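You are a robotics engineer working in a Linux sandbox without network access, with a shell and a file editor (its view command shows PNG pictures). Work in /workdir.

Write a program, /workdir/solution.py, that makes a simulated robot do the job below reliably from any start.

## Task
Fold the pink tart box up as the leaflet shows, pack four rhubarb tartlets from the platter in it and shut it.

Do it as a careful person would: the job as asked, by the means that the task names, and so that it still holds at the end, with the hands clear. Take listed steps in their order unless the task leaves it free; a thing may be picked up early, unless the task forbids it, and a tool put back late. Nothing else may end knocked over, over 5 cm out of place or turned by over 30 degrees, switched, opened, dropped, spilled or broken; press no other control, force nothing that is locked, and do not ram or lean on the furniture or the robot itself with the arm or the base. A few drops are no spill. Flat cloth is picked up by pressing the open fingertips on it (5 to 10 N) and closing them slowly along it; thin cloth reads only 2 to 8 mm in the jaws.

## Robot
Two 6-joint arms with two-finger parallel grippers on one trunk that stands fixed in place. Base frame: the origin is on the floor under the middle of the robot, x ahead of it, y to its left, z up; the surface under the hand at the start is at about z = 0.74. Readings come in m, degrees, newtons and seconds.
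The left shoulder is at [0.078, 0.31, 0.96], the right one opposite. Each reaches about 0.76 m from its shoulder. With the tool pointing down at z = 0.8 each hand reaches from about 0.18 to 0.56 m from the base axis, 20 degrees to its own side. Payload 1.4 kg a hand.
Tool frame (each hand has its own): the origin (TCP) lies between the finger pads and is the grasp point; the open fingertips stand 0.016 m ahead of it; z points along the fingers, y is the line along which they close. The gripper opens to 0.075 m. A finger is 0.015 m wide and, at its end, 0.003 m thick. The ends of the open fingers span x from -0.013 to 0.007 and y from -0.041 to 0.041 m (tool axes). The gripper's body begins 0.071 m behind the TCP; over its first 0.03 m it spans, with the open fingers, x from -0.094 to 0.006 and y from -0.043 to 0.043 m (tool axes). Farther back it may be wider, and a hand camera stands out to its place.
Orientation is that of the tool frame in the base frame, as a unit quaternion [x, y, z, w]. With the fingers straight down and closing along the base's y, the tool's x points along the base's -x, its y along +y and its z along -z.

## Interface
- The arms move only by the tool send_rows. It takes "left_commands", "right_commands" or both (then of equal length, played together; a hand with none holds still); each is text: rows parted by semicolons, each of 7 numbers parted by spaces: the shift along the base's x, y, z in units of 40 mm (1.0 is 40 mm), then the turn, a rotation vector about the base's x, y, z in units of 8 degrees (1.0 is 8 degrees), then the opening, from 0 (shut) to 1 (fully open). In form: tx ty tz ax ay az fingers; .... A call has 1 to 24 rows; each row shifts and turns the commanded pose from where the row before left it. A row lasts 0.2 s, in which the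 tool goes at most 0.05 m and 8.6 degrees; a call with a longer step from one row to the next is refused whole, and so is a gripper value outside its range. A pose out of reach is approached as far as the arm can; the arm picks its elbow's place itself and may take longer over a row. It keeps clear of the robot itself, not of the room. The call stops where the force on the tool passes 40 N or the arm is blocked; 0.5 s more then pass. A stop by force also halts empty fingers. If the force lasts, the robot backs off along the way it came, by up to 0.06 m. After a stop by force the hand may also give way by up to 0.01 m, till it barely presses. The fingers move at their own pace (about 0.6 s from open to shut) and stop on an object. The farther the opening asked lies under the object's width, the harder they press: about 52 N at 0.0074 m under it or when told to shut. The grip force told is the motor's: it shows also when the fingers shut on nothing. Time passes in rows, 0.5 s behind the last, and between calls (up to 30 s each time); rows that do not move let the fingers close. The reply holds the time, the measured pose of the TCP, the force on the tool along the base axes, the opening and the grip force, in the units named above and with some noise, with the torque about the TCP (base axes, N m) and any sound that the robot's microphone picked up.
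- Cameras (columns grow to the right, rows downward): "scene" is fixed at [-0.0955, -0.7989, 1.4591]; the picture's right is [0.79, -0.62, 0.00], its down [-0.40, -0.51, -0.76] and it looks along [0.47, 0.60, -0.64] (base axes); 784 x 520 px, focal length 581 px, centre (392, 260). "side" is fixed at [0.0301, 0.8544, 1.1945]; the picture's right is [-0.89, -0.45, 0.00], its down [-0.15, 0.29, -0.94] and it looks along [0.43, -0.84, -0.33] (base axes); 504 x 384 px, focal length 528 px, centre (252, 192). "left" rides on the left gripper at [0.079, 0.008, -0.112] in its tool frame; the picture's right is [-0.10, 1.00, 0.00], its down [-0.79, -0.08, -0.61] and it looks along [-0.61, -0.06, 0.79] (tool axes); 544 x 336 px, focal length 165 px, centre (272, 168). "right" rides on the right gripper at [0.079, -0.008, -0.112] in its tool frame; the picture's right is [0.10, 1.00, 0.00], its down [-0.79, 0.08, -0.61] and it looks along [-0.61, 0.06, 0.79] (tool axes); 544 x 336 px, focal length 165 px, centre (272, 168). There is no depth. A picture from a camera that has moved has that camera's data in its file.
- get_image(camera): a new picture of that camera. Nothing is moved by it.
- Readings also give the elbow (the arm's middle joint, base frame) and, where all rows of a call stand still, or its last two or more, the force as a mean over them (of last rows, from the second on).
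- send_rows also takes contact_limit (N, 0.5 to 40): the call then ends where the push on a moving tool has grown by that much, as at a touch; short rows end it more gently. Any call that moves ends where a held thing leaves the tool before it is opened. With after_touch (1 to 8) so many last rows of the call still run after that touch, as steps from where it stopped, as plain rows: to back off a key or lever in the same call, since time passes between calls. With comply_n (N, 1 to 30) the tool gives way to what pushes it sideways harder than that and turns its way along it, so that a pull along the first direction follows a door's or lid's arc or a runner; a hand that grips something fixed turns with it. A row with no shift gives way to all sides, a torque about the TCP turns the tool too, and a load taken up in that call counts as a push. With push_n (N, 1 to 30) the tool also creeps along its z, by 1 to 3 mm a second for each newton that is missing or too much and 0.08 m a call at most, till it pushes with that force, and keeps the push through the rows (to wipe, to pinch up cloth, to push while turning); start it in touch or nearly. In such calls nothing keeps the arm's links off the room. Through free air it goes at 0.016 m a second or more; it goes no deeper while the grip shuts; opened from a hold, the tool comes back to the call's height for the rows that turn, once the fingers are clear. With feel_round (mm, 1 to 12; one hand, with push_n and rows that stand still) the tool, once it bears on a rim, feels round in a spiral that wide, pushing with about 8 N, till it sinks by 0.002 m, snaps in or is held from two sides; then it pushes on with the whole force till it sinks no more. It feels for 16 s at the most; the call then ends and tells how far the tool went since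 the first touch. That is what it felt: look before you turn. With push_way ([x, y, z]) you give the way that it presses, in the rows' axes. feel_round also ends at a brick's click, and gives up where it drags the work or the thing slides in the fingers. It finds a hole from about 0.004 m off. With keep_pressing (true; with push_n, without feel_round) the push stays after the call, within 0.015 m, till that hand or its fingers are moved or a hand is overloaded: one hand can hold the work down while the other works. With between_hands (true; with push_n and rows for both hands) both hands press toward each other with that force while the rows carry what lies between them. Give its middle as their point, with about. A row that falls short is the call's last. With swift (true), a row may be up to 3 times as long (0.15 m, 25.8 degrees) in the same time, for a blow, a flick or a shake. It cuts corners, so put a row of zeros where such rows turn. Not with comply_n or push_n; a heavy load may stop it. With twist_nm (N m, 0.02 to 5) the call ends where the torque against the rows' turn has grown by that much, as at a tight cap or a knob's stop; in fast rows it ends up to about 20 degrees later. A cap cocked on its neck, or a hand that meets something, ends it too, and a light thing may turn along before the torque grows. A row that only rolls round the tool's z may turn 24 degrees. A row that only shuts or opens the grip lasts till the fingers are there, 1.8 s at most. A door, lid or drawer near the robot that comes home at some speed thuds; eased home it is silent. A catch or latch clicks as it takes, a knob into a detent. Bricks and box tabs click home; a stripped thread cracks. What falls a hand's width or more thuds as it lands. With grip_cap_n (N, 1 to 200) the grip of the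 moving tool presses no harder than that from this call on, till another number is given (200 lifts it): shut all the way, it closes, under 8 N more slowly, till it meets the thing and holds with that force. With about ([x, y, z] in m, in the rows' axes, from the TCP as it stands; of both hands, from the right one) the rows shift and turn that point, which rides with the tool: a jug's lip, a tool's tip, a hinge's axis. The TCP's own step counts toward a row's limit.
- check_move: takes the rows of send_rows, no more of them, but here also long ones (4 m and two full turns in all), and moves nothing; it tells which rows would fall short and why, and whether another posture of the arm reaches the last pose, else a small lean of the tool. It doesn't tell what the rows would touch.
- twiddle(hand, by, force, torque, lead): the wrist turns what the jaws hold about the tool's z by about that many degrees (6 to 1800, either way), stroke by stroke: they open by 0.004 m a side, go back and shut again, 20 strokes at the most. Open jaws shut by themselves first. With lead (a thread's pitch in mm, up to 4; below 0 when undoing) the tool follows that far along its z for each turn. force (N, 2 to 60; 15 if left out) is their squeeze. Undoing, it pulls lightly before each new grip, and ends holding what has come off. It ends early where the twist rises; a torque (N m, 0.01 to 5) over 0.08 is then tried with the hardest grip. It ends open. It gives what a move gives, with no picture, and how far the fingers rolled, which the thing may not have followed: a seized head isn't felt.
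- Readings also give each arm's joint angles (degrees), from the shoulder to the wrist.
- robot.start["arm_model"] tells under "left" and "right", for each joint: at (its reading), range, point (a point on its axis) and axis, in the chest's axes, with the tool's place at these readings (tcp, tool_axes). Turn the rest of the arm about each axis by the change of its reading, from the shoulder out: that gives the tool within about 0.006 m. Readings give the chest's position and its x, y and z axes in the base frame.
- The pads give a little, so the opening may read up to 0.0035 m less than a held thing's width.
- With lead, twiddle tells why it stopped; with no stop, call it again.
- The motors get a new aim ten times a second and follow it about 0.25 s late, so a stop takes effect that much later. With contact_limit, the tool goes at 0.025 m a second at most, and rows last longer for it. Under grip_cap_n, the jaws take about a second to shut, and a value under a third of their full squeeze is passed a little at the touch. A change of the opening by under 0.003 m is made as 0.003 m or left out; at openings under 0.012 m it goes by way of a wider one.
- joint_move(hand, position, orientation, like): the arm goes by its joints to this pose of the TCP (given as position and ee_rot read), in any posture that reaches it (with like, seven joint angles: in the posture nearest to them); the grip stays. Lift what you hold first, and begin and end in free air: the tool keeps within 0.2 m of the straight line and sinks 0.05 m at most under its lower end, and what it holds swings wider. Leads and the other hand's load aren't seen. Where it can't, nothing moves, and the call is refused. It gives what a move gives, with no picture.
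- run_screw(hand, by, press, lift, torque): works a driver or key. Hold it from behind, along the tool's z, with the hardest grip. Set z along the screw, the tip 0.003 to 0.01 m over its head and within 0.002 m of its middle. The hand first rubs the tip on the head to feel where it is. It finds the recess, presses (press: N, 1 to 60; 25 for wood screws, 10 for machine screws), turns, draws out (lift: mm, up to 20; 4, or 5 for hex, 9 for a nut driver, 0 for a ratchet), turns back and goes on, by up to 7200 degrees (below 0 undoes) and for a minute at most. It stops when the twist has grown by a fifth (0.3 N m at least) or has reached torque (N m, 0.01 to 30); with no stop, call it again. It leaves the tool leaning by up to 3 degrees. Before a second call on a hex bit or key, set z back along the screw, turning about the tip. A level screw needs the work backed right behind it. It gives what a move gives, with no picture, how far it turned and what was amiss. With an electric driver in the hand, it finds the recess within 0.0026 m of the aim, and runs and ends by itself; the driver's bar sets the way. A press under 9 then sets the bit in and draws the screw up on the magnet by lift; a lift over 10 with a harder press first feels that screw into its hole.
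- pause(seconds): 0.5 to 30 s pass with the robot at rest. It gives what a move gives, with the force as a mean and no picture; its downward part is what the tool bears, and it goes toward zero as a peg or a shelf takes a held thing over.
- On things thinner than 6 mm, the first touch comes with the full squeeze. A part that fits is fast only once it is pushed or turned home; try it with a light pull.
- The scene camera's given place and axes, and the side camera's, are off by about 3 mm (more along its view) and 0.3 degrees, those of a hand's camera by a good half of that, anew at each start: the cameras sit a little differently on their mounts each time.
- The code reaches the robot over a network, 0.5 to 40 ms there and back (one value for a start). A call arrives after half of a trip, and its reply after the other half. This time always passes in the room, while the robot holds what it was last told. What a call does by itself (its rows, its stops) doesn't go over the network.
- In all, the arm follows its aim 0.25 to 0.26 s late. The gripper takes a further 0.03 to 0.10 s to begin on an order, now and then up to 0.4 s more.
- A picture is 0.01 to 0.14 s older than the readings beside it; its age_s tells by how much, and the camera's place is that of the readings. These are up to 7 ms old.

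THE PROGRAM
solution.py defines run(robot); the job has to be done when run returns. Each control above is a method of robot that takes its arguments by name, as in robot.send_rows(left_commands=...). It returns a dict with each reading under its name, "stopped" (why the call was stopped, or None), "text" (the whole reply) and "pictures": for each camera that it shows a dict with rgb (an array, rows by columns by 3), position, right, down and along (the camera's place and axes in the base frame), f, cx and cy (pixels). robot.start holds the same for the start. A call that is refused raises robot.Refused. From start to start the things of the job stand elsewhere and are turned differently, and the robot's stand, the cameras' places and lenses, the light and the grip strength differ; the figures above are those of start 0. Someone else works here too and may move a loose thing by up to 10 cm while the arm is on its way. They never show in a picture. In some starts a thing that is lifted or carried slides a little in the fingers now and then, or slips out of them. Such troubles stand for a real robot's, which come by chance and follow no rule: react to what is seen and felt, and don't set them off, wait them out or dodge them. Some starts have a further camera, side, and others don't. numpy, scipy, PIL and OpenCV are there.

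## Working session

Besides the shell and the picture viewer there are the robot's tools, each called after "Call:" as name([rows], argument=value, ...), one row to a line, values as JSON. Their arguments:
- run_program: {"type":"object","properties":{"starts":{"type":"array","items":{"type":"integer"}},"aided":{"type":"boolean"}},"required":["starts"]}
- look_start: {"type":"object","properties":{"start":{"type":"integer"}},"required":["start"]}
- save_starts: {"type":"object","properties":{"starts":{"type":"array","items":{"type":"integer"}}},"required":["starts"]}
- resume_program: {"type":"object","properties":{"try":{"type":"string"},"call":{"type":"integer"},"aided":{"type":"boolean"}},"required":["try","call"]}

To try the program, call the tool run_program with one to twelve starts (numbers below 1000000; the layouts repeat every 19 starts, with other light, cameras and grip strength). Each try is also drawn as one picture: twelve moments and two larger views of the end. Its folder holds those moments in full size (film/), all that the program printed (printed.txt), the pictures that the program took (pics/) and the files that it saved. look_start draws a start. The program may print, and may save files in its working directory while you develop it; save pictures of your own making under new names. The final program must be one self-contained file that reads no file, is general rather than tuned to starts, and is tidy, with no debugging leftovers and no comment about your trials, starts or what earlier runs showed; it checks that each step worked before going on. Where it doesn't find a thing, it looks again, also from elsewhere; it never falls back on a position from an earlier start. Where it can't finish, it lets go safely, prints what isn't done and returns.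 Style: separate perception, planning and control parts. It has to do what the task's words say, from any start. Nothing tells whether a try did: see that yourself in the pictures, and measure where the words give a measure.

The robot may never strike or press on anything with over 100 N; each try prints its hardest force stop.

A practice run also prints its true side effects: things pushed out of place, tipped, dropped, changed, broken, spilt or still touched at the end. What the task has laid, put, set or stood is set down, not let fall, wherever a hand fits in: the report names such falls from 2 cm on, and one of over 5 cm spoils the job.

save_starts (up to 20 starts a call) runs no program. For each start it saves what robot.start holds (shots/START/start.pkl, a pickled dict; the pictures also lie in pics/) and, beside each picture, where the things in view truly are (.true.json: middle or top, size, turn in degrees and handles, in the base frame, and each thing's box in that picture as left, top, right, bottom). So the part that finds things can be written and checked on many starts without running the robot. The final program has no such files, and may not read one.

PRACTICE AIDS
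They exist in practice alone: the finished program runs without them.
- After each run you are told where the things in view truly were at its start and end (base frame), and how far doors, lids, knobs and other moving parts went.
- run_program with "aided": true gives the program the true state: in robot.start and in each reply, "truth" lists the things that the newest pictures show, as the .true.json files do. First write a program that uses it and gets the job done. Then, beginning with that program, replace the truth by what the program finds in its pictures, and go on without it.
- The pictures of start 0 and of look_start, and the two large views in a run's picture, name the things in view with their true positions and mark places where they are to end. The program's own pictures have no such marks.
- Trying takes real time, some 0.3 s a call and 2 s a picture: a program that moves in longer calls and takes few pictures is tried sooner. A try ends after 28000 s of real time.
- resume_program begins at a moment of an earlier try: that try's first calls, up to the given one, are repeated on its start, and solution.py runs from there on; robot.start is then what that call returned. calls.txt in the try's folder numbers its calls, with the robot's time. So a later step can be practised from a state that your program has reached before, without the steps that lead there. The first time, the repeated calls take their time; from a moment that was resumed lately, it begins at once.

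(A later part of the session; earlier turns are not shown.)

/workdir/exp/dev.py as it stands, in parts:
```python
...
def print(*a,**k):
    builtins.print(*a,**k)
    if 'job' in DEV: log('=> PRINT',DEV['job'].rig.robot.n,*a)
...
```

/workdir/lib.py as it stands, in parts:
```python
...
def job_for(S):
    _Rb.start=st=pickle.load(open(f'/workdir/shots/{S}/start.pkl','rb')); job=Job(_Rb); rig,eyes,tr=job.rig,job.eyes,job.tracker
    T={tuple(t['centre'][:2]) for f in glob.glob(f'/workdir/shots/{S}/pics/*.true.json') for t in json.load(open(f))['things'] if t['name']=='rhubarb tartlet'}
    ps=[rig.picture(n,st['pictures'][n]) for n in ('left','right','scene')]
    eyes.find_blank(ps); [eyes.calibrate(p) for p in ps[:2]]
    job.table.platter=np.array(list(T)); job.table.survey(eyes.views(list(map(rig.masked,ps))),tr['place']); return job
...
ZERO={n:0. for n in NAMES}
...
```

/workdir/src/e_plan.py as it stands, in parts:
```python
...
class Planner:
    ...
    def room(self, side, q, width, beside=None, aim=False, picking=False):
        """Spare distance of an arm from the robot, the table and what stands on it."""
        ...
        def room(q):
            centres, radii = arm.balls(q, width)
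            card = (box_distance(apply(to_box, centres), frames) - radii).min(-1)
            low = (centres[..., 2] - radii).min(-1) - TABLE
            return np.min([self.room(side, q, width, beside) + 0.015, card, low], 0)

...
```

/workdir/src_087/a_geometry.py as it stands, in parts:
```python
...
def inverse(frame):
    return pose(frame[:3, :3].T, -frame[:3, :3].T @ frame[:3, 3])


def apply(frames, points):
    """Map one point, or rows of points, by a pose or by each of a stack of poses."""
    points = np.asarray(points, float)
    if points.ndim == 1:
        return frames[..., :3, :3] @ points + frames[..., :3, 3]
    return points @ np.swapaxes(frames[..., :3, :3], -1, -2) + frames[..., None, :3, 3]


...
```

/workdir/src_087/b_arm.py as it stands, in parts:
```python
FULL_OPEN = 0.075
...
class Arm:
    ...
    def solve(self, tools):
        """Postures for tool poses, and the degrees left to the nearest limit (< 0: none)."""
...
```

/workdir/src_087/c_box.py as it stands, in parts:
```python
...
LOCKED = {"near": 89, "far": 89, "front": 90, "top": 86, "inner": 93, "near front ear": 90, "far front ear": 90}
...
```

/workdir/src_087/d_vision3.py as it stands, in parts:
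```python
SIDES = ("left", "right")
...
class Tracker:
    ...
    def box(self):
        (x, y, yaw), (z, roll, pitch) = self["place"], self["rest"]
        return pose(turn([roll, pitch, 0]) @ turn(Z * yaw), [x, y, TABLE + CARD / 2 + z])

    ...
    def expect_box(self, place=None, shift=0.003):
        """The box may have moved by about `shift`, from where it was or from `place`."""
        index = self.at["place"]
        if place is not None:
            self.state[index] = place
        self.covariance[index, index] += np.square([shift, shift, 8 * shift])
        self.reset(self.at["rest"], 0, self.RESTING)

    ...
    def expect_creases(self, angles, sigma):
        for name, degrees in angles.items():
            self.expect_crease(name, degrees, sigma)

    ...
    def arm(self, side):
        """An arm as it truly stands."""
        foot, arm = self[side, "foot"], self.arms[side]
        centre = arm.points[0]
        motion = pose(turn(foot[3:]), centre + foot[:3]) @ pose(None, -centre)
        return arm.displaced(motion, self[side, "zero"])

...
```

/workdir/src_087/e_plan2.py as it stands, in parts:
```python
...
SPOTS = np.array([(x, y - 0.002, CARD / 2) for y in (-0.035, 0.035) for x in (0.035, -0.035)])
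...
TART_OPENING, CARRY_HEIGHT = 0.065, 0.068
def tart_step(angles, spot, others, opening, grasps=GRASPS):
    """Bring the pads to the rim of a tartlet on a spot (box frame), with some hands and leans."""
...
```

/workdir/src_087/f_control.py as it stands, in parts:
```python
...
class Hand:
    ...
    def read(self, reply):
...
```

```bash
cd /workdir && cat src/f_control.py src/g_moves.py
```

```text
# =====================================================================================
# Control
# =====================================================================================

ROW_TIME = 0.2
WRIST_DELAY = np.array([0, 0, 0, 0.1, 0.1, 0.1])


class Hand:
    """One arm: its readings, its aim, and how far friction keeps each joint from its aim."""

    def __init__(self, side, tracker, reply):
        self.side, self.tracker, self.model = side, tracker, tracker.arms[side]
        self.motors, self.direction = None, np.zeros(6)
        self.read(reply)
        self.aim = self.motors.copy()
        self.lead = np.zeros(6)
        self.friction = np.radians([[0.27, 1.45, 0.95, 1.0, 0.95, 0.8]] * 2)
        self.opening = self.width
        self.goal = self.q
        self.holding = None
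        self.adrift = False
        self.extra = np.zeros(6)

    def read(self, reply):
        side = self.side
        motors = np.radians(reply[f"{side}_joint angles"])[Arm.JOINTS]
        tool, jac = self.model.jacobian(motors)
        rest = np.array(reply[f"{side}_position"]) - tool[:3, 3]
        motors += jac[:3].T @ np.linalg.solve(jac[:3] @ jac[:3].T + 0.04 * np.eye(3), rest)
        if self.motors is not None:
            change = motors - self.motors
            change[np.abs(change) < np.radians(0.12)] = 0
            self.direction = np.clip(self.direction + change / np.radians(0.2), -1, 1)
            self.tracker.arm_moved(side, change)
        self.motors = motors
        self.width = reply[f"{side}_gripper_width"]
        self.squeeze = reply[f"{side}_grasp_force"]

    @property
    def arm(self):
        return self.tracker.arm(self.side)

    @property
    def q(self):
        return self.motors + self.tracker.joint_error(self.side, self.motors, self.direction)

    @property
    def pose(self):
        return self.arm.forward(self.q)

    @property
    def target(self):
        return self.arm.forward(self.goal)

    def lag(self, tool):
        """How far the fingertips are from those of a tool pose."""
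        return length(apply(self.pose, TIPS) - apply(tool, TIPS))

    def aims(self, path, pushes=None, at=TIPS):
        """Motor aims that make the arm follow true joint angles and push with given forces."""
        result, before = [], self.goal
        for k, q in enumerate(path):
            change, before = q - before, q
            moving = np.abs(change) > np.radians(0.04)
            self.lead = np.where(moving, np.sign(change), self.lead)
            push = np.zeros(3) if pushes is None else pushes[k]
            lead, load = self.lead * (length(push) < 8), self.arm.strain(q, push, at)
            drag = np.where(lead > 0, self.friction[0], self.friction[1]) * lead
            ahead = (path[k + 1] - q) / ROW_TIME * WRIST_DELAY if k + 1 < len(path) else 0
            result.append(q - self.tracker.joint_error(self.side, q, lead) + drag + load + ahead)
        self.goal = path[-1]
        return result

    def learn_friction(self):
        """After a free move, the distance of each joint from its aim is its friction."""
        lag = (self.aim - self.motors) * self.lead
        for j in np.flatnonzero(self.lead * self.direction > 0.5):
            row = 0 if self.lead[j] > 0 else 1
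            self.friction[row, j] += 0.4 * (np.clip(lag[j], -0.003, 0.045) - self.friction[row, j])

    def rows(self, aims, openings):
        rows = []
        for aim, opening in zip(aims, openings):
            step = difference(self.model.forward(self.aim), self.model.forward(aim))
            values = [*step[:3] / 0.04, *np.degrees(step[3:]) / 8, min(1, opening / FULL_OPEN)]
            rows.append(" ".join(f"{v:.5f}" for v in values))
            self.aim, self.opening = aim, opening
        return ";".join(rows)


class Rig:
    """Both arms and the cameras."""

    def __init__(self, robot):
        self.robot = robot
        start = robot.start
        chest = pose(np.array(start["chest axes"]).T, np.round(start["chest position"], 3))
        self.tracker = Tracker({s: Arm(start["arm_model"][s], chest) for s in SIDES})
        self.hands = {side: Hand(side, self.tracker, start) for side in SIDES}
        self.reply, self.heard = start, ""

    def take(self, reply):
        self.reply = reply
        self.heard += reply.get("heard") or ""
        for hand in self.hands.values():
            hand.read(reply)

    def picture(self, name, data=None):
        data = data or self.robot.get_image(camera=name)["pictures"][name]
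        picture = Picture(data)
        picture.name = name
        picture.joints = {s: (h.motors.copy(), h.direction.copy()) for s, h in self.hands.items()}
        picture.widths = {s: h.width for s, h in self.hands.items()}
        return self.masked(picture)

    def masked(self, picture):
        """Mark the robot, as it stands now, in a picture."""
        centres, radii = map(np.concatenate, zip(*(h.arm.balls(h.q, h.width) for h in self.hands.values())))
        picture.hide(centres, radii + 0.003, self.tracker.camera(picture)[0])
        return picture

    def send(self, hand, aims, opening=None, tries=3, **options):
        """Send motor aims, one a row; long steps are split. False if the arm was stopped."""
        openings = np.broadcast_to(hand.opening if opening is None else opening, len(aims))
        steps, before = [], hand.aim
        for aim, width in zip(aims, openings):
            aim = np.clip(aim, hand.model.low + 0.005, hand.model.high - 0.005)
            step = difference(hand.model.forward(before), hand.model.forward(aim))
            count = 1 + int(max(np.linalg.norm(step[:3]) / 0.048, np.linalg.norm(step[3:]) / 0.145))
            steps += [(before + (aim - before) * (i + 1) / count, width) for i in range(count)]
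            before = aim
        for first in range(0, len(steps), 24):
            rows = hand.rows(*zip(*steps[first:first + 24]))
            self.take(self.robot.send_rows(**{f"{hand.side}_commands": rows}, **options))
            stop = self.reply["stopped"] or ""
            if stop or "out of reach" in self.reply["text"]:
                hand.aim, hand.goal = hand.motors.copy(), hand.q
                other = self.other(hand)
                if stop:
                    hand.adrift = other.adrift = True
                    kept, other.aim = other.aim, other.motors.copy()
                    if other.holding and tries:
                        self.send(other, [kept], tries=0)
                row = re.search(r"row (\d+)", stop)
                if row and tries > 1 and "force" not in stop:
                    left = steps[first + int(row[1]) - ("held thing" in stop):]
                    return bool(left) and self.send(hand, *zip(*left), tries - 1, **options)
                return False
        return True

    def anchor(self, hand):
        """After a stop the commanded pose is not known; a joint move sets it anew."""
        tool = hand.model.forward(hand.motors)
        hand.aim, hand.adrift = hand.motors.copy(), False
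        self.take(self.robot.joint_move(
            hand=hand.side, position=tool[:3, 3].tolist(),
            orientation=Rotation.from_matrix(tool[:3, :3]).as_quat().tolist(),
            like=np.insert(np.degrees(hand.motors), 2, 0).tolist()))
        hand.goal = hand.q

    def follow(self, hand, path, opening=None, pushes=None, rest=0, firmly=False, at=TIPS, **options):
        if not firmly:
            hand.extra = np.zeros(6)
        aims = [aim + hand.extra for aim in hand.aims(path, pushes, at)]
        openings = list(np.broadcast_to(hand.opening if opening is None else opening, len(aims)))
        done = self.send(hand, aims + aims[-1:] * rest, openings + openings[-1:] * rest, **options)
        hand.goal = path[-1] if done else hand.q
        return done

    def settle(self, hand, goal, tolerance=0.0018, tries=4):
        """Work the fingertips in free air up to a pose; the sticky big joints move least."""
        for _ in range(tries):
            hand.learn_friction()
            tool, jac = hand.arm.jacobian(hand.q)
            error = apply(goal, TIP * Z) - apply(tool, TIP * Z)
            if np.linalg.norm(error) < tolerance:
                break
            hand.goal = hand.q
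            if np.linalg.norm(error) > 0.007:
                target = hand.arm.solve(goal)[0]
            else:
                ease = np.array([0.3, 0, 0.6, 1, 1, 0])
                step = ease * (jac[:3].T @ np.linalg.solve(
                    jac[:3] * ease @ jac[:3].T + 3e-4 * np.eye(3), error))
                target = hand.q + step * (np.abs(step) > np.radians(0.08))
            self.nudge(hand, target - hand.q)
        hand.goal = hand.q

    def nudge(self, hand, change):
        lead = np.where(change != 0, np.sign(change), hand.lead)
        fresh = hand.motors + change + np.where(lead > 0, *hand.friction) * lead
        self.send(hand, [np.where(change != 0, fresh, hand.aim)] * 2)
        hand.lead = lead

    def glide(self, hand, tools, opening=None, push=None, step=0.01, degrees=6.0, **options):
        """Straight lines through poses, with one opening and push for all or one for each."""
        tools = np.reshape(tools, (-1, 4, 4))
        pushes = np.broadcast_to(0.0 if push is None else push, (len(tools), 3))
        legs = [line(a, b, step, degrees) for a, b in zip([hand.target, *tools], tools)]
        before = [hand.target, *itertools.chain(*legs)][-2]
        last = difference(before, tools[-1])
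        if length(last[:3]) + 0.18 * length(last[3:]) > 0.008:
            legs[-1][-1:] = [moved(before, share * last) for share in (0.55, 0.85, 1)]
        counts = [len(leg) for leg in legs]
        path, margin = hand.arm.solve(np.concatenate(legs))
        if margin.min() < -12:
            raise Stuck(f"the {hand.side} hand does not reach")
        path = np.clip(path, hand.arm.low, hand.arm.high)
        if np.ndim(opening):
            before = [hand.opening, *opening]
            opening = np.concatenate([np.linspace(a, b, n + 1)[1:] * (b > 0)
                                      for a, b, n in zip(before, opening, counts)])
        return self.follow(hand, path, opening, np.repeat(pushes, counts, 0), **options)

    def insist(self, hand, tool, opening=None, push=None, most=14, tolerance=0.004, tries=2):
        """Reach a pose against a springy load by aiming beyond it, with `most` newtons."""
        for _ in range(tries):
            if not self.glide(hand, tool, opening, push, firmly=True):
                return False
            hand.extra = hand.extra + hand.goal - hand.q
            jacobian = hand.arm.jacobian(hand.q)[1]
            force = np.linalg.lstsq(jacobian[:3].T, hand.extra * Arm.STIFFNESS, rcond=None)[0]
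            hand.extra *= min(1, most / (length(force) + 1e-9))
            if length(apply(hand.pose, TIP * Z) - apply(tool, TIP * Z)) < tolerance:
                return True
        return False

    def grip(self, hand, opening, rows=2, **options):
        return self.send(hand, [hand.aim] * rows, opening, **options)

    def wait(self, seconds):
        self.take(self.robot.pause(seconds=seconds))

    def other(self, hand):
        return self.hands[SIDES[1 - SIDES.index(hand.side)]]


SET_TIME = 3.5  # seconds that a crease takes to set


class Moves:
    """Free travel, and the small motions that the steps are made of."""

    def __init__(self, rig, eyes, planner):
        self.rig, self.eyes, self.planner, self.tracker = rig, eyes, planner, rig.tracker
        self.stroke = None

    def travel(self, hand, tool, opening=None):
        other = self.rig.other(hand)
        if hand.adrift:
            self.rig.anchor(hand)
        end, margin = hand.arm.solve(tool)
        if margin < -2:
            raise Stuck(f"the {hand.side} hand does not reach")
        width = max(hand.width, opening or 0)
        stops = self.planner.route(hand.side, hand.goal, end, width, self.planner.standing(other))
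        path = [q for a, b in zip([hand.goal, *stops], stops) for q in joint_path(hand.arm, a, b)]
        if not self.rig.follow(hand, path, opening):
            raise Stuck(f"the {hand.side} arm was stopped")

    def park(self, hand):
        outward = np.sign(hand.model.points[0, 1]) * 25
        spot = hand.model.points[0] + 0.24 * heading(outward) + 0.06 * Z
        if length(hand.pose[:3, 3] - spot) > 0.03:
            self.travel(hand, pose(turn_deg(Z, outward) @ DOWN, spot))

    def reach(self, stroke, opening=FULL_OPEN):
        """Bring a hand to the first pose of its stroke, with the other arm out of the way."""
        hand = self.rig.hands[stroke.side]
        other = self.rig.other(hand)
        balls = other.arm.balls(other.q, other.width)
        if not other.holding and gap(balls, self.planner.sweep(stroke, self.tracker.box)[0]) < 0.08:
            self.park(other)
        self.travel(hand, self.tracker.box @ stroke.tools[0], opening)
        return hand

    def begin(self, stroke, opening=FULL_OPEN):
        """Reach for a stroke, and see from there that the box is still where it was."""
        self.stroke = stroke
        hand, before = self.reach(stroke, opening), self.tracker["place"]
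        self.eyes.look(hand.side)
        if length((self.tracker["place"] - before) * (1, 1, 0.15)) > 0.02:
            raise Stuck("the box has been moved")
        return hand

    def see(self, hand, expected):
        """See whether the creases that a hand has worked on have come to rest as expected."""
        self.tracker.expect_creases(expected, 6)
        self.eyes.look(hand.side, *self.eyes.fixed)

    def lookouts(self, spot, sides=SIDES):
        """The strokes from which a hand can look at a spot on the table, best first."""
        box = self.tracker.box
        step = lookout_step(self.tracker.angles, apply(inverse(box), (*spot[:2], TABLE)), sides)
        return self.planner.ranked(step.strokes, box, spare=0.5)

    def overlook(self, spot, choice=0):
        """Bring a hand to one of the places from which it sees a spot. Returns its camera's name."""
        strokes = self.lookouts(spot)
        if not strokes:
            raise Stuck("no hand gets a view")
        stroke = strokes[7 * choice % len(strokes)]
        self.park(self.rig.other(self.rig.hands[stroke.side]))
        return self.reach(stroke).side

    def press(self, hand, tool, force, sideways=0, tolerance=0.0025):
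        """Set the fingertips down at a pose and lean on them."""
        rig = self.rig
        rig.glide(hand, shifted(tool, 0.008 * Z), step=0.015)
        rig.settle(hand, shifted(tool, 0.007 * Z), tolerance)
        rig.glide(hand, shifted(tool, -0.003 * Z), step=0.006, grip_cap_n=200)
        if not rig.glide(hand, [hand.pose] * 3, push=[-0.45 * force * Z, -0.8 * force * Z, sideways - force * Z]):
            raise Stuck("the push was stopped")

    def let_off(self, hand):
        """Ease a push before lifting, so that the hand does not spring."""
        here, hand.holding = hand.pose, None
        self.rig.glide(hand, here, push=-3 * Z, rest=1)
        self.rig.glide(hand, [shifted(here, 0.006 * Z), shifted(here, 0.075 * Z)], step=0.02)

    def let_go(self, hand, opening=GAPE):
        """Open the jaws and draw the fingers back, toward the shoulder where the reach ends."""
        hand.holding, here = None, hand.target
        inward = unit((hand.model.points[0] - here[:3, 3]) * (1, 1, 0))
        ends = np.array([shifted(backed(here, 0.07), shift * inward) for shift in np.arange(0, 0.05, 0.005)])
        self.rig.glide(hand, [here, here, ends[np.minimum(hand.arm.solve(ends)[1], 0).argmax()]], opening, step=0.02)

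    def seize(self, hand, tool):
        """Take a panel by its faces."""
        self.rig.glide(hand, tool, step=0.015)
        if hand.lag(tool) > 0.012:
            raise Stuck("a finger has landed on the card")
        self.rig.grip(hand, 0.0, grip_cap_n=200)
        self.check_grip(hand)

    def check_grip(self, hand):
        """Jaws that have crept shut hold weakly; they grip in full when shut from a little open."""
        if hand.squeeze < 20:
            self.rig.send(hand, [hand.aim] * 4, [0.01, 0.01, 0, 0])
        if hand.width < 0.0008:
            raise Stuck("the jaws are empty")

    def carried(self, hand, grip):
        """The box has gone along with a hand that had the pose `grip` in the box frame."""
        rotation = hand.pose[:3, :3] @ grip[:3, :3].T
        rotation = turn(Z * np.arctan2(rotation[1, 0] - rotation[0, 1], rotation[0, 0] + rotation[1, 1]))
        self.box_at(pose(rotation, apply(hand.pose, TIPS) - rotation @ apply(grip, TIPS)))

    def box_at(self, box):
        self.tracker.expect_box([*box[:2, 3], np.arctan2(box[1, 0], box[0, 0])], 0.005)

    def clasp(self, hand, stroke, rest, degrees, force):
        """Shut the jaws on a slanting panel, which stands it up. Returns their way."""
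        rig, panel, box = self.rig, stroke.panel, self.tracker.box
        bite = min(BITE, panel.depth * np.sin(np.radians(rest)) - CARD)
        first = box @ clasp_pose(stroke, rest, bite)[0]
        rig.glide(hand, [shifted(hand.target, 0.008 * Z), shifted(first, 0.008 * Z), first], FULL_OPEN,
                  np.outer([0, 0, bite < BITE], -3 * Z), degrees=8)
        slants = np.linspace(1 / np.tan(np.radians(rest)), 1 / np.tan(np.radians(degrees)), 7)
        way = [clasp_pose(stroke, np.degrees(np.arctan2(1, slant)), bite) for slant in slants]
        tools, widths = map(np.array, zip(*way))
        rig.glide(hand, box @ tools, np.where(widths > 0.011, widths - 0.004, 0), -force * Z,
                  step=0.02, rest=1, grip_cap_n=200)
        self.check_grip(hand)
        self.carried(hand, tools[-1])
        return tools, widths

    def move_box(self, goal):
        """Slide the box toward a pose by one of its side walls."""
        planner, box, angles = self.planner, self.tracker.box, self.tracker.angles
        way = np.array(line(box, goal, 0.02, 6))
        strokes = [s for name in ("near", "far") if angles[name] >= RAISED for s in hold_strokes(name, 86)]
        strokes = planner.ranked(clear_of_card(strokes, angles), box)
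        reaches = [(np.minimum.accumulate(planner.rate(s, way)) > 0).sum() for s in strokes]
        if not any(reaches):
            raise Stuck("no hand can slide the box")
        stroke, goal = strokes[np.argmax(reaches)], way[max(reaches) - 1]
        self.park(self.rig.other(self.rig.hands[stroke.side]))
        if angles[stroke.name] < 70:
            hand = self.begin(stroke)
            self.clasp(hand, stroke, angles[stroke.name], 90, 2)
        else:
            hand = self.begin(stroke, GAPE)
            self.seize(hand, self.tracker.box @ face_pose(stroke, (angles[stroke.name] + 88) / 2))
        grip = inverse(self.tracker.box) @ hand.pose
        self.rig.glide(hand, [box @ grip for box in line(self.tracker.box, goal, 0.015, 4)], push=-2 * Z, step=0.04)
        self.carried(hand, grip)
        self.let_go(hand)
        self.see(hand, {stroke.name: max(angles[stroke.name], rest_angle(84))})

    def hold(self, stroke):
        """Steady the box by one of its panels, or by standing on it."""
        if stroke.kind == "straddle":
            return self.square_up(stroke)
        hand = self.begin(stroke, stroke.width[0])
        tool = self.tracker.box @ stroke.tools[1]
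        if stroke.kind == "pin":
            self.press(hand, tool, stroke.push[1], tolerance=0.005)
        elif stroke.kind == "stop":
            self.rig.glide(hand, self.tracker.box @ stroke.tools[1:], rest=1)
        else:
            self.seize(hand, tool)
            self.rig.glide(hand, tool, push=-2.5 * Z)
        hand.holding = stroke
        return hand

    def square_up(self, stroke):
        """One hand holds a side wall upright till the other stands on both back ears."""
        rig, planner, tracker = self.rig, self.planner, self.tracker
        grips = [s for wall in ("near", "far") for s in hold_strokes(wall, 91, (0.065, 0.04)) if s.side != stroke.side]
        grips = planner.ranked(clear_of_card(grips, tracker.angles), tracker.box, planner.sweep(stroke, tracker.box))
        if not grips:
            raise Stuck("no hand reaches a side wall")
        helper = self.hold(grips[0])
        tracker.expect_crease(grips[0].name, 90, 2)
        hand = self.begin(stroke)
        box, angles, loose = tracker.box, tracker.angles, "near" if grips[0].name == "far" else "far"
        tools = [box @ shifted(stroke.tools[1], ear_seat(loose, a, angles) - ear_seat(loose, 92, angles))
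                 for a in np.linspace(angles[loose], 92, 4)]
        rig.glide(hand, shifted(tools[0], 0.008 * Z), step=0.015)
        rig.settle(hand, shifted(tools[0], 0.007 * Z), 0.0025)
        rig.glide(hand, tools, push=-2 * Z, step=0.005, rest=1)
        rig.glide(hand, [hand.pose] * 2, push=np.outer((0.5, 1), -stroke.push[1] * Z))
        if hand.pose[2, 3] < tools[-1][2, 3] - 0.012:
            raise Stuck("the fingertips have missed the back ears")
        hand.holding = stroke
        tracker.expect_creases({"near": 91, "far": 91}, 2)
        self.let_go(helper)
        return hand

    def release(self):
        for hand in self.rig.hands.values():
            if hand.holding and hand.holding.push.any():
                self.let_off(hand)
            elif hand.holding:
                stroke, hand.holding = hand.holding, None
                away = hand.target @ inverse(stroke.tools[-1]) @ stroke.tools[0]
                self.rig.glide(hand, [hand.target] * 2 + [away], stroke.width[0], step=0.02)

    def withdraw(self):
        """Stop pushing, let go and back both hands out of the box, the working hand first."""
        rig, to_box, frames = self.rig, inverse(self.tracker.box), panel_frames(self.tracker.angles)
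        for hand in sorted(rig.hands.values(), key=lambda hand: bool(hand.holding)):
            tips = apply(to_box @ hand.pose, TIPS)
            if hand.holding or min(tips[2] - WALL, box_distance(tips, frames)) < 0.02:
                rig.follow(hand, [hand.q] * 2)
                self.let_go(hand, max(hand.width + 0.008, GAPE))
        for hand in rig.hands.values():
            if hand.adrift:
                rig.anchor(hand)

    def prepare(self, step, later=()):
        """Get the box to where a step can be done and have it steadied. Returns the stroke."""
        planner, tracker = self.planner, self.tracker
        for hand in self.rig.hands.values():
            if hand.holding and any(map(hand.holding.is_like, step.holders or [])):
                strokes = [s for s in step.strokes if s.side != hand.side]
                for stroke in planner.ranked(strokes, tracker.box, planner.standing(hand)):
                    return stroke
        self.release()
        for _ in range(4):
            choice = planner.choose(step, tracker.box, 0.1)
            if choice:
                if choice[1]:
                    self.hold(choice[1])
                return choice[0]
            later = list(later)
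            self.move_box(planner.best_place([step, *later]))
        raise Stuck("the hands do not reach")
```

```bash
cd /workdir && cat t54.py; cat fall.sh; cat exp/dev.py; cat exp/e40.py
```

```text
exec(open('lib.py').read())
from collections import Counter
job=job_for(5); tr=job.tracker; pl=job.planner
A={**ZERO,**LOCKED,'near back ear':91,'far back ear':91,'near wing':90,'far wing':90,'flap':62,'back':40,'lid':4}
tr.expect_creases(A,1); tr.expect_box([.317,-.231,np.radians(12)])
print(job.table.platter)
for t in job.table.platter:
    s=apply(inverse(tr.box),[*t,.748]); ps=pl.ranked(tart_step(A,s,np.zeros((0,3)),FULL_OPEN).strokes,tr.box,spare=.1)
    print(t,{k:[p.yaw for p in ps if (p.side,p.lean)==k] for k in GRASPS if any((p.side,p.lean)==k for p in ps)})
for i,s in enumerate(SPOTS):
    st=tart_step(A,s,np.delete(SPOTS,i,0),TART_OPENING).strokes; ps=pl.ranked(st,tr.box,spare=.1)
    print(s,{k:[p.yaw for p in ps if (p.side,p.lean)==k] for k in GRASPS if any((p.side,p.lean)==k for p in ps)})
print()
def best(t,roll=False):
    s=apply(inverse(tr.box),[*t,.748]); out=[]
    for p in tart_step(A,s,np.zeros((0,3)),FULL_OPEN).strokes:
        q,m=tr.arm(p.side).solve(tr.box@p.tools)
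        if m.min()>0: out.append((round(pl.room(p.side,q,p.width,picking=True).min()*1e3),round(m.min()),p.side[0],p.lean,p.yaw))
    return sorted(out)[::-1][:7]
for t in ((.232,.104),(.21,.104),(.232,.2),(.232,.26),(.25,.3),(.232,0)): job.table.platter=np.array([t]); print(t,best(t))
for S in range(20):
    T={tuple(t['centre'][:2]) for f in glob.glob(f'/workdir/shots/{S}/pics/*.true.json') for t in json.load(open(f))['things'] if t['name']=='rhubarb tartlet'}; print(S,min(T),end=' ')
#!/bin/sh
export OMP_NUM_THREADS=1 OPENBLAS_NUM_THREADS=1
echo ${@:-$(seq 0 18)} | tr ' ' '\n' | timeout 570 xargs -P2 -I{} sh -c 'python3 fake.py {} 2>&1 | uniq -c | tail -4 | tr -s " \n" " " | tail -c 260; echo' | grep .
import pickle, time, os
np.set_printoptions(precision=4,suppress=True,linewidth=200)
TN={'right side':'near','left side':'far','front wall':'front','wall top':'top','inner wall':'inner','back wall':'back','lid':'lid','lid flap':'flap',
    'right front ear':'near front ear','right back ear':'near back ear','left front ear':'far front ear','left back ear':'far back ear','right lid wing':'near wing','left lid wing':'far wing'}
SH={'near':'N','far':'F','front':'fr','top':'top','inner':'in','back':'bk','lid':'lid','flap':'flap','near front ear':'NF','near back ear':'NB','far front ear':'FF','far back ear':'FB','near wing':'NW','far wing':'FW'}
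def truth_of(r):
    ang={}; box=None
    for t in r.get('truth') or []:
        if t['name'][14:] in TN and 'now' in t: ang[TN[t['name'][14:]]]=t['now']
        if t['name']=='pink tart box': box=[*t['centre'],(t['yaw']%360)-180,t['tilt']]
    return box,ang
def short(ang): return ' '.join(f'{SH[k]}={ang[k]:.0f}' for k in SH if k in ang and abs(ang[k])>0.6)
class Spy:
    def __init__(s,robot,n=0): s._r=robot; s.start=robot.start; s.Refused=robot.Refused; s.n=n; s.last=robot.start; s.t=0
    def __getattr__(s,k):
        f=getattr(s._r,k)
        def g(**kw):
            s.n+=1; r=f(**kw); s.last=r; s.t=r.get('time_s',s.t)
            for t in r.get('truth') or []:
                if t['name'] in('platter','rhubarb tartlet'):
                    old=DEV.setdefault(t['name'],[]); c=np.array(t['centre'])
                    if all(length(c-o)>.012 for o in old) and c[2]<.775: old.append(c); log('   T',s.n,t['name'][:4],I(c*1e3),'tilt',t.get('tilt'))
            for kk,v in r.items():
                if not kk.startswith(('left_','right_','chest','left joints','right joints')) and kk not in('text','time_s','truth','pictures','taken','stops so far') and not kk.startswith('stopped in') and v and (DEV.get(kk)!=v or not kk.startswith('hardest')) and not DEV.update({kk:v}): log('   !',s.n,kk[:30],str(v).replace('stopped in ','')[:200])
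            return r
        return g
def checkpoint(rig,name,extra=None):
    r=rig.robot; rig.robot=None; rep=rig.reply; rig.reply=None
    pickle.dump((r.n,flat((rig,extra),{})),open(name+'.ck','wb')); rig.robot=r; rig.reply=rep
    log('=> CK',name,r.n,round(r.t))
def flat(o,seen):
    if isinstance(o,dict): return {k:flat(v,seen) for k,v in o.items()}
    if type(o) in (list,tuple): return type(o)(flat(v,seen) for v in o)
    if hasattr(o,'__dict__') and type(o).__name__ in globals():
        if id(o) in seen: return {'__ref':id(o)}
        seen[id(o)]=1
        return {'__cls':type(o).__name__,'__id':id(o),'d':flat(o.__dict__,seen)}
    return o
def unflat(o,seen):
    if isinstance(o,dict):
        if '__ref' in o: return seen[o['__ref']]
        if '__cls' in o:
            x=object.__new__(globals()[o['__cls']]); seen[o['__id']]=x; x.__dict__.update(unflat(o['d'],seen)); return x
        return {k:unflat(v,seen) for k,v in o.items()}
    if type(o) in (list,tuple): return type(o)(unflat(v,seen) for v in o)
    return o
def restore(robot,path):
    n,f=pickle.load(open(path,'rb')); rig,extra=unflat(f,{})
    if robot: rig.robot=Spy(robot,n); rig.reply=robot.start; rig.heard=''
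    return rig,extra
_picture=Rig.picture
def snap(rig,name,data=None):
    p=_picture(rig,name,data)
    if data is None:
        r=rig.robot.last; p.file=f'p{rig.robot.n:04d}_{name}.pk'; p.truth=truth_of(r); DEV['pics'].append(p); del DEV['pics'][:-4]
        pickle.dump((name,r['pictures'][name],p.joints,p.widths,p.truth,flat(rig.tracker,{})),open(p.file,'wb'))
    return p
Rig.picture=snap
_look=Eyes.look; _fit=Eyes.fit
def _fit2(eyes,ps):
    q=_fit(eyes,ps); DEV['fits'].append(q); return q
Eyes.fit=_fit2
def errors(tr,ps):
    b=None; a={}
    for p in ps: b=p.truth[0] or b; a.update(p.truth[1])
    e=np.zeros(3) if not b else np.r_[(np.array(b[:2])-tr['place'][:2])*1e3,b[3]-np.degrees(tr['place'][2])]
    return b,a,e,{k:tr.angles[k]-v for k,v in a.items()}
def _look2(eyes,*names):
    rig=eyes.rig; tr=rig.tracker; DEV['pics']=[]; DEV['fits']=[]
    try: _look(eyes,*names)
    finally:
        b,a,e,d=errors(tr,DEV['pics'])
        log(rig.robot.n,'LOOK',''.join(n[:2] for n in names),I(np.array(DEV['fits'])*100),'e'+I(e),' '.join(f'{SH[k]}{a[k]:.0f}{v:+.0f}' for k,v in d.items() if abs(v)>3.5), '' if b else short(tr.angles))
        if DEV.get('fix'):
            for k,v in d.items():
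                if abs(v)>DEV['fix']: tr.expect_crease(k,a[k],1); log('   FIXED',k)
Eyes.look=_look2
def begin_job(robot):
    DEV['job']=Job(Spy(robot)); return DEV['job']
DEV={'seen':{},'shown':{},'pics':[],'fits':[]}
def log(*a):
    with open('trace.txt','a') as f: builtins.print(*a,file=f)
I=lambda v:','.join(str(round(x)) for x in v)
def changes(rig,key,tol=1.5):
    b,a=truth_of(rig.robot.last); old=DEV[key]; ch={k:v for k,v in a.items() if abs(v-old.get(k,0))>tol}; old.update(ch)
    db='' if not b else I(np.r_[apply(inverse(rig.tracker.box),np.array(b[:3]))[:2]*1e3,b[3]-np.degrees(rig.tracker['place'][2])])+(f' tilt{b[4]}' if b[4]>1 else '')
    return ' '.join([f'b{db}']+[f'{SH[k]}={v:.0f}' for k,v in ch.items()])
import sys
def _traced(name):
    f=getattr(Rig,name)
    def g(rig,h,*a,**k):
        r=f(rig,h,*a,**k); fr=sys._getframe(1)
        if not isinstance(fr.f_locals.get('self'),Rig):
            B=inverse(rig.tracker.box); T=B@h.pose
            log(rig.robot.n,fr.f_code.co_name[:9],h.side[0],I(apply(T,(-.0035,0,TIP))*1e3),'d'+I((apply(T,TIPS)-apply(B@h.target,TIPS))*1e3),f"w{h.width*1e3:.1f} F{I(rig.reply[h.side+'_ft_force'])} g{rig.reply[h.side+'_grasp_force']:.0f}",changes(rig,'seen'),'FAIL' if r is False and name!='insist' else '')
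            if fr.f_code.co_name in DEV.get('film',()): snap(rig,DEV.get('cam') or h.side)
        return r
    setattr(Rig,name,g)
for _n in ('glide','follow','grip','send','settle','insist','anchor'): _traced(_n)
def _told(cls,name):
    f=getattr(cls,name)
    def g(m,*a,**k):
        s=next((x for x in a if isinstance(x,Stroke)),None)
        tag=name+(f" {getattr(s,'name',s.kind)} {s.side[0]}{s.cost:.1f}" if s else '')
        if name in DEV.get('ck',()): DEV['job'].args=a; ck(DEV['job'],name+str(m.rig.robot.n))
        log('==',m.rig.robot.n,tag,I(m.tracker['place']*(1e3,1e3,57.3)))
        try: return f(m,*a,**k)
        finally:
            if name!='hold': log('=>',m.rig.robot.n,tag,changes(m.rig,'shown',2.5))
    setattr(cls,name,g)
for _n in ('move_box','hold'): _told(Moves,_n)
for _n in ('raise_panel','crease','flatten','fold_ear','lift_front','roll_in','lift_back','raise_back','shut_lid','tuck'): _told(Folds,_n)
_told(Packing,'pack')
def _staged(name):
    f=getattr(Job,name)
    def g(job,*a):
        f(job,*a)
        if not a: ck(job,name)
    setattr(Job,name,g)
STAGES=['survey','fold_sides','fold_ears','fold_front','fold_lid','fold_back','pack','shut']
for _n in STAGES: _staged(_n)
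import builtins
def print(*a,**k):
    builtins.print(*a,**k)
    if 'job' in DEV: log('=> PRINT',DEV['job'].rig.robot.n,*a)
def finish(job,first='survey',last='shut'):
    try:
        for n in STAGES[STAGES.index(first):STAGES.index(last)+1]: getattr(job,n)()
        print('DONE',last)
    except Unfinished as e: print('UNFINISHED',e)
    if last=='shut': job.leave()
def ck(job,name):
    job.planner.random=None; checkpoint(job.rig,name,job); job.planner.random=np.random.default_rng(0)
def back(robot,path):
    rig,job=restore(robot,'/workdir/runs/'+path+'.ck'); job.planner.random=np.random.default_rng(0); DEV['job']=job; return job
def run(robot):
    finish(begin_job(robot))
```

```bash
cd /workdir && cat src/b_arm.py | sed -n 1,133p; cat > t55.py <<'E'
exec(open('lib.py').read())
job=job_for(5); tr=job.tracker; pl=job.planner
A={**ZERO,**LOCKED,'near back ear':91,'far back ear':91,'near wing':90,'far wing':90,'flap':62,'back':40,'lid':4}
tr.expect_creases(A,1); tr.expect_box([.317,-.231,np.radians(12)])
G=list(itertools.product(SIDES,(-34,-24,-12,0,12,24,34,44,54)))
def best(t,roll=False):
    s=apply(inverse(tr.box),[*t,.748]); out=[]
    for p in tart_step(A,s,np.zeros((0,3)),FULL_OPEN,G).strokes:
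        q,m=tr.arm(p.side).solve(tr.box@p.tools)
        if m.min()>2: out.append((round(pl.room(p.side,q,p.width,picking=True).min()*1e3),round(m.min()),p.side[0],p.lean,p.yaw))
    return sorted(out)[::-1][:7]
for t in ((.232,.104),(.21,.104),(.2,.08),(.232,.2),(.22,.26),(.25,.3),(.232,0)): job.table.platter=np.array([t]); print(t,best(t))
E
python3 t55.py
```

```text
FULL_OPEN = 0.075
TIP = 0.016
TIPS, PALM = TIP * Z, np.array([-0.09, 0, -0.066])
PLATE_CENTRE, PLATE_HALF = np.array([0.035, 0, 0.835]), np.array([0.127, 0.425, 0.035])  # bears both arms


class Arm:
    """Kinematics of one arm, from the robot's own arm model. Angles are in radians."""
    JOINTS = [0, 1, 3, 4, 5, 6]
    SQUARE = np.radians([0, 0, 90, 90, 90, 0])
    STIFFNESS = np.array([80, 80, 80, 10, 10, 10.0])

    def __init__(self, model, chest):
        self.low, self.high = np.radians(model["range"])[self.JOINTS].T
        self.zero = np.radians(model["at"])[self.JOINTS]
        self.points = apply(chest, model["point"])[self.JOINTS]
        self.axes = unit(np.array(model["axis"])[self.JOINTS] @ chest[:3, :3].T)
        axes = Rotation.from_matrix(np.array(model["tool_axes"]).T).as_matrix()
        self.tool = chest @ pose(axes, model["tcp"])
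        self.stand = np.eye(4)
        self.tool, self.points, self.axes = self.chain(self.SQUARE)
        self.zero = self.SQUARE
        self.wrist = np.r_[self.points[5, :2], self.points[4, 2]]

    def displaced(self, motion, offsets):
        """This arm on a displaced stand, its joints off their readings by `offsets`."""
        arm = copy.copy(self)
        arm.stand = motion
        arm.low, arm.high = self.low + np.maximum(offsets, 0), self.high + np.minimum(offsets, 0)
        return arm

    def links(self, q):
        """Motion of each link from the square posture; q may be a stack of postures."""
        motions = [self.stand]
        for j in range(6):
            angle = np.degrees(q[..., j] - self.zero[j])
            motions.append(motions[-1] @ about(self.points[j], self.axes[j], angle))
        return motions[1:]

    def forward(self, q):
        return self.links(q)[5] @ self.tool

    def chain(self, q):
        """Tool pose, and a point and the axis of each joint."""
        links = self.links(q)
        return (links[5] @ self.tool, np.array([apply(m, p) for m, p in zip(links, self.points)]),
                np.array([m[:3, :3] @ a for m, a in zip(links, self.axes)]))

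    def jacobian(self, q):
        tool, points, axes = self.chain(q)
        return tool, np.vstack([np.cross(axes, tool[:3, 3] - points).T, axes.T])

    def solve(self, tools):
        """Postures for tool poses, and the degrees left to the nearest limit (< 0: none)."""
        motion = inverse(self.stand) @ tools @ inverse(self.tool)
        foot, shoulder, elbow, knuckle = self.points[:4]
        wrist = apply(motion, self.wrist) - foot
        azimuth = np.arctan2(wrist[..., 1], wrist[..., 0])
        m = about(foot, Z, -np.degrees(azimuth)) @ motion
        pitch = np.arctan2(m[..., 0, 2], m[..., 2, 2])
        sway = -np.arcsin(np.clip(m[..., 1, 2], -1, 1))
        roll = np.arctan2(m[..., 1, 0], m[..., 1, 1])
        upper, fore, last = length([elbow - shoulder, knuckle - elbow, self.wrist - knuckle])
        out = length(wrist[..., :2]) + last * np.sin(pitch) - (shoulder - foot)[0]
        up = wrist[..., 2] + last * np.cos(pitch) - (shoulder - foot)[2]
        span, rise = np.hypot(out, up), np.arctan2(up, out)
        first, second = (np.arccos(np.clip((a * a + span ** 2 - b * b) / (2 * a * span), -1, 1))
                         for a, b in ((upper, fore), (fore, upper)))
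        lean = np.pi / 2 - rise - first
        dip = second - rise + np.arcsin((knuckle - elbow)[2] / fore)
        q = self.SQUARE + np.stack([azimuth * self.axes[0, 2], lean, dip - lean, pitch - dip,
                                    sway * self.axes[4, 0], roll * self.axes[5, 2]], -1)
        stretch = first + second - 0.2 - 10 * np.maximum(0, span - upper - fore)
        return q, np.degrees(np.minimum(np.minimum(q - self.low, self.high - q).min(-1), stretch))

    def weight_torques(self, q):
        """Rough torque (N m) of the arm's own weight on each joint."""
        tool, points, axes = self.chain(q)
        centres = [points[0], points[1:3].mean(0), points[2:4].mean(0), points[4],
                   points[5] - 0.03 * tool[:3, 2], points[5] + 0.05 * tool[:3, 2]]
        weights = np.array([0, 14, 10, 4.5, 4, 8.0])
        levers = [weights[j:] @ (centres[j:] - points[j]) for j in range(6)]
        return (axes * np.cross(levers, -Z)).sum(1)

    def strain(self, q, force, at=TIPS):
        """How far the aim has to lie beyond a posture for a point of the tool to push with a force."""
        links = self.links(q)
        tip = apply(links[5] @ self.tool, at)
        torques = [(m[..., :3, :3] @ axis * np.cross(tip - apply(m, point), force)).sum(-1)
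                   for m, point, axis in zip(links, self.points, self.axes)]
        return np.stack(torques, -1) / self.STIFFNESS

    def balls(self, q, width):
        """Centres and radii of balls that cover the arm and its gripper."""
        links = self.links(q)
        shoulder, elbow, knuckle = self.points[1:4]
        crook, motor = elbow + (0.05, 0, 0.055), self.wrist + 0.06 * X
        parts = [(1, beads(shoulder, elbow, 0.05, 0.055, 6)),
                 (2, beads(crook, knuckle, 0.045, 0.04, 6)),
                 (3, beads(self.wrist - 0.01 * X, motor, 0.038, 0.038, 3)),
                 (3, beads(knuckle, motor + 0.03 * Z, 0.03, 0.03, 2))]
        parts = [(apply(links[j], b[:, :3]), b[:, 3]) for j, b in parts]
        parts.append((gripper_centres(links[5] @ self.tool, width), GRIPPER[:, 3]))
        return np.concatenate([c for c, _ in parts], -2), np.concatenate([r for _, r in parts])


def beads(start, end, first_radius, last_radius, count):
    return np.linspace([*start, first_radius], [*end, last_radius], count)


def gripper_balls():
    """The shut gripper as balls in the tool frame, and the finger (-1, 0, 1) of each."""
    body = np.vstack(
        [beads((-0.044, 0, -0.135), (-0.044, 0, -0.11), 0.033, 0.033, 2),
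         beads((0.0, 0, -0.128), (0.055, 0, -0.123), 0.014, 0.014, 3),
         [(0.085, 0, -0.12, 0.024)]]
        + [beads((x, -0.034, -0.074), (x, 0.034, -0.074), 0.018, 0.018, 3)
           for x in (-0.081, -0.044, -0.008)])
    finger = np.vstack(
        [beads((0.0, 0.002, 0.0145), (-0.007, 0.002, 0.0145), 0.002, 0.002, 2),
         beads((-0.001, 0.003, 0.006), (-0.004, 0.012, -0.044), 0.004, 0.012, 5),
         beads((-0.013, 0.003, 0.006), (-0.05, 0.011, -0.042), 0.004, 0.011, 5),
         [(-0.083, 0.014, -0.06, 0.013)]])
    balls = np.vstack([body, finger, finger * (1, -1, 1, 1)])
    return balls, np.repeat([0, 1, -1], [len(body), len(finger), len(finger)])


def gripper_centres(tools, width):
    return apply(tools, GRIPPER[:, :3] + np.multiply.outer(width, np.outer(FINGER_SIDE, Y / 2)))


GRIPPER, FINGER_SIDE = gripper_balls()

(0.232, 0.104) [(24, 36, 'l', -24, 15), (23, 22, 'l', -24, -30), (23, 19, 'l', -24, -45), (22, 30, 'l', -24, 0), (22, 25, 'l', -24, -15), (21, 33, 'r', -24, -45), (19, 21, 'r', -24, -30)]
(0.21, 0.104) [(17, 19, 'l', -34, -15), (12, 25, 'l', -34, 0), (10, 33, 'l', -24, 0), (10, 28, 'l', -24, -15), (10, 24, 'l', -24, -30), (9, 15, 'l', -34, -30), (7, 20, 'r', -34, -30)]
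(0.2, 0.08) [(8, 20, 'l', -34, -15), (7, 28, 'l', -24, -15), (7, 9, 'r', -34, -15), (4, 33, 'l', -24, 0), (2, 27, 'l', -34, 0), (2, 18, 'r', -24, -15), (1, 7, 'r', -24, 0)]
(0.232, 0.2) [(23, 34, 'l', -24, 15), (23, 26, 'l', -24, -30), (23, 26, 'l', -24, -45), (22, 30, 'l', -24, 0), (22, 28, 'l', -24, -15), (21, 15, 'r', -24, -45), (18, 38, 'l', -24, 30)]
(0.22, 0.26) [(17, 23, 'l', -34, 0), (17, 22, 'l', -34, -15), (17, 21, 'l', -34, -30), (15, 29, 'l', -24, -30), (14, 30, 'l', -24, 0), (14, 29, 'l', -24, -15), (13, 32, 'l', -24, 15)]
(0.25, 0.3) [(27, 34, 'l', -24, 45), (27, 32, 'l', -24, -60), (27, 31, 'l', -24, 30), (27, 30, 'l', -24, -45), (27, 28, 'l', -24, 15), (27, 28, 'l', -24, -30), (27, 27, 'l', -24, 0)]
(0.232, 0) [(24, 35, 'l', -24, 15), (24, 12, 'l', -24, -30), (24, 7, 'l', -24, -45), (23, 26, 'l', -24, 0), (23, 18, 'l', -24, -15), (22, 40, 'r', -24, -45), (20, 8, 'r', -24, 15)]
```

```bash
cd /workdir && cat >> t55.py <<'E'
print()
for i,s in enumerate(SPOTS):
  for oth in (np.delete(SPOTS,i,0),SPOTS[:i]):
    st=tart_step(A,s,oth,TART_OPENING,[('left',l) for l in (-24,-12,0,12,24,34,44)]).strokes
    print(s,{k:[p.yaw for p in st if p.lean==k] for k in (-24,-12,0)})
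for t in ((.232,.104),(.22,.104),(.21,.104),(.2,.08)):
    job.table.platter=np.array([t])
    for l in (-24,-18,-12,0):
        G=[(s,l) for s in SIDES]; print(t,best(t)[:4])
E
python3 t55.py | tail -25; python3 - <<'E'
import json,glob
for S in (5,):
    for f in glob.glob(f'/workdir/shots/{S}/pics/*scene*.true.json'):
        for t in json.load(open(f))['things']:
            if 'tartlet' in t['name'] or 'platter' in t['name'] or 'table' in t['name']: print(t['name'],t['centre'],t.get('size'),t.get('yaw'))
E
```

```text
[ 0.035  -0.037   0.0015] {-24: [], -12: [-180], 0: [-165, 120, 135, 150]}
[ 0.035  -0.037   0.0015] {-24: [135], -12: [-180, 105, 120, 135, 150, 165], 0: [-165, 105, 120, 135, 150, 165]}
[-0.035  -0.037   0.0015] {-24: [], -12: [0], 0: [-15, 30, 45, 60]}
[-0.035  -0.037   0.0015] {-24: [], -12: [0, 15, 30], 0: [-15, 15, 30, 45, 60]}
[0.035  0.033  0.0015] {-24: [], -12: [], 0: [-150, -135, -120]}
[0.035  0.033  0.0015] {-24: [], -12: [-120, -105], 0: [-150, -135, -120, -105]}
[-0.035   0.033   0.0015] {-24: [], -12: [], 0: [-60, -45, -30]}
[-0.035   0.033   0.0015] {-24: [], -12: [], 0: [-60, -45, -30]}
(0.232, 0.104) [(24, 36, 'l', -24, 15), (23, 22, 'l', -24, -30), (23, 19, 'l', -24, -45), (22, 30, 'l', -24, 0)]
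(0.232, 0.104) [(15, 43, 'l', -18, 30), (15, 25, 'l', -18, -60), (14, 26, 'l', -18, -45), (13, 14, 'r', -18, -60)]
(0.232, 0.104) [(8, 32, 'l', -12, -60), (4, 42, 'l', -12, 30), (4, 30, 'l', -12, 45), (3, 13, 'r', -12, -60)]
(0.232, 0.104) [(-3, 45, 'l', 0, -75), (-7, 45, 'l', 0, -90), (-7, 7, 'l', 0, 60), (-9, 21, 'r', 0, 60)]
(0.22, 0.104) [(16, 23, 'l', -24, -30), (15, 31, 'l', -24, 0), (15, 27, 'l', -24, -15), (14, 37, 'l', -24, 15)]
(0.22, 0.104) [(8, 27, 'l', -18, -45), (7, 41, 'l', -18, 30), (6, 40, 'l', -18, 15), (5, 29, 'l', -18, -30)]
(0.22, 0.104) [(-1, 32, 'l', -12, -60), (-2, 39, 'l', -12, 30), (-2, 33, 'l', -12, -45), (-4, 43, 'l', -12, 15)]
(0.22, 0.104) [(-15, 45, 'l', 0, -75), (-17, 21, 'l', 0, 45), (-19, 45, 'l', 0, -60), (-19, 45, 'l', 0, -90)]
(0.21, 0.104) [(10, 33, 'l', -24, 0), (10, 28, 'l', -24, -15), (10, 24, 'l', -24, -30), (6, 24, 'r', -24, -30)]
(0.21, 0.104) [(3, 30, 'l', -18, -30), (2, 41, 'l', -18, 15), (2, 37, 'l', -18, 0), (2, 33, 'l', -18, -15)]
(0.21, 0.104) [(-4, 42, 'l', -12, 15), (-4, 40, 'l', -12, 0), (-4, 37, 'l', -12, -15), (-4, 35, 'l', -12, -30)]
(0.21, 0.104) [(-20, 45, 'l', 0, -60), (-20, 44, 'l', 0, -45), (-20, 43, 'l', 0, -30), (-20, 42, 'l', 0, -15)]
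(0.2, 0.08) [(7, 28, 'l', -24, -15), (4, 33, 'l', -24, 0), (2, 18, 'r', -24, -15), (1, 7, 'r', -24, 0)]
(0.2, 0.08) [(2, 37, 'l', -18, 0), (2, 33, 'l', -18, -15), (0, 29, 'l', -18, -30), (-3, 31, 'r', -18, -30)]
(0.2, 0.08) [(-4, 44, 'l', -12, 15), (-4, 40, 'l', -12, 0), (-4, 37, 'l', -12, -15), (-4, 35, 'l', -12, -30)]
(0.2, 0.08) [(-19, 45, 'l', 0, -15), (-19, 45, 'l', 0, -30), (-19, 45, 'l', 0, -45), (-20, 42, 'l', 0, 0)]
rhubarb tartlet [0.31, 0.145, 0.76] [0.055, 0.055, 0.024] -41.0
rhubarb tartlet [0.232, 0.104, 0.76] [0.055, 0.055, 0.024] -78.0
rhubarb tartlet [0.354, 0.062, 0.76] [0.055, 0.055, 0.024] -115.0
rhubarb tartlet [0.276, 0.021, 0.76] [0.055, 0.055, 0.024] -152.0
platter [0.293, 0.083, 0.744] [0.17, 0.18, 0.008] 28.0
```

Call:
save_starts(starts=[24,43,62,81,100,119])

```text
shots/24: start.pkl, pics/000_scene.true.json, pics/000_right.true.json, pics/000_left.true.json, pics/000_side.true.json
shots/43: start.pkl, pics/000_scene.true.json, pics/000_right.true.json, pics/000_left.true.json, pics/000_side.true.json
shots/62: start.pkl, pics/000_scene.true.json, pics/000_right.true.json, pics/000_left.true.json, pics/000_side.true.json
shots/81: start.pkl, pics/000_scene.true.json, pics/000_right.true.json, pics/000_left.true.json, pics/000_side.true.json
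shots/100: start.pkl, pics/000_scene.true.json, pics/000_right.true.json, pics/000_left.true.json, pics/000_side.true.json
shots/119: start.pkl, pics/000_scene.true.json, pics/000_right.true.json, pics/000_left.true.json, pics/000_side.true.json
```

```bash
cd /workdir && python3 - <<'E'
import json,glob
for S in (5,24,43,62,81,100,119):
    D={}
    for f in glob.glob(f'/workdir/shots/{S}/pics/*.true.json'):
        for t in json.load(open(f))['things']:
            if 'tartlet' in t['name'] or 'platter' in t['name'] or t['name']=='pink tart box': D[(t['name'][:5],tuple(t['centre'][:2]))]=t.get('yaw')
    print(S,sorted((k,v) if k[0]!='rhuba' else (k,) for k,v in D.items())[:4])
E
```

```text
5 [(('pink ', (0.291, -0.227)), 149.0), (('platt', (0.293, 0.083)), 28.0), (('rhuba', (0.232, 0.104)),), (('rhuba', (0.276, 0.021)),)]
24 [(('pink ', (0.291, -0.227)), 149.0), (('platt', (0.293, 0.083)), 28.0), (('rhuba', (0.232, 0.104)),), (('rhuba', (0.276, 0.021)),)]
43 [(('pink ', (0.291, -0.227)), 149.0), (('platt', (0.293, 0.083)), 28.0), (('rhuba', (0.232, 0.104)),), (('rhuba', (0.276, 0.021)),)]
62 [(('pink ', (0.291, -0.227)), 149.0), (('platt', (0.293, 0.083)), 28.0), (('rhuba', (0.232, 0.104)),), (('rhuba', (0.276, 0.021)),)]
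81 [(('pink ', (0.291, -0.227)), 149.0), (('platt', (0.293, 0.083)), 28.0), (('rhuba', (0.232, 0.104)),), (('rhuba', (0.276, 0.021)),)]
100 [(('pink ', (0.291, -0.227)), 149.0), (('platt', (0.293, 0.083)), 28.0), (('rhuba', (0.232, 0.104)),), (('rhuba', (0.276, 0.021)),)]
119 [(('pink ', (0.291, -0.227)), 149.0), (('platt', (0.293, 0.083)), 28.0), (('rhuba', (0.232, 0.104)),), (('rhuba', (0.276, 0.021)),)]
```

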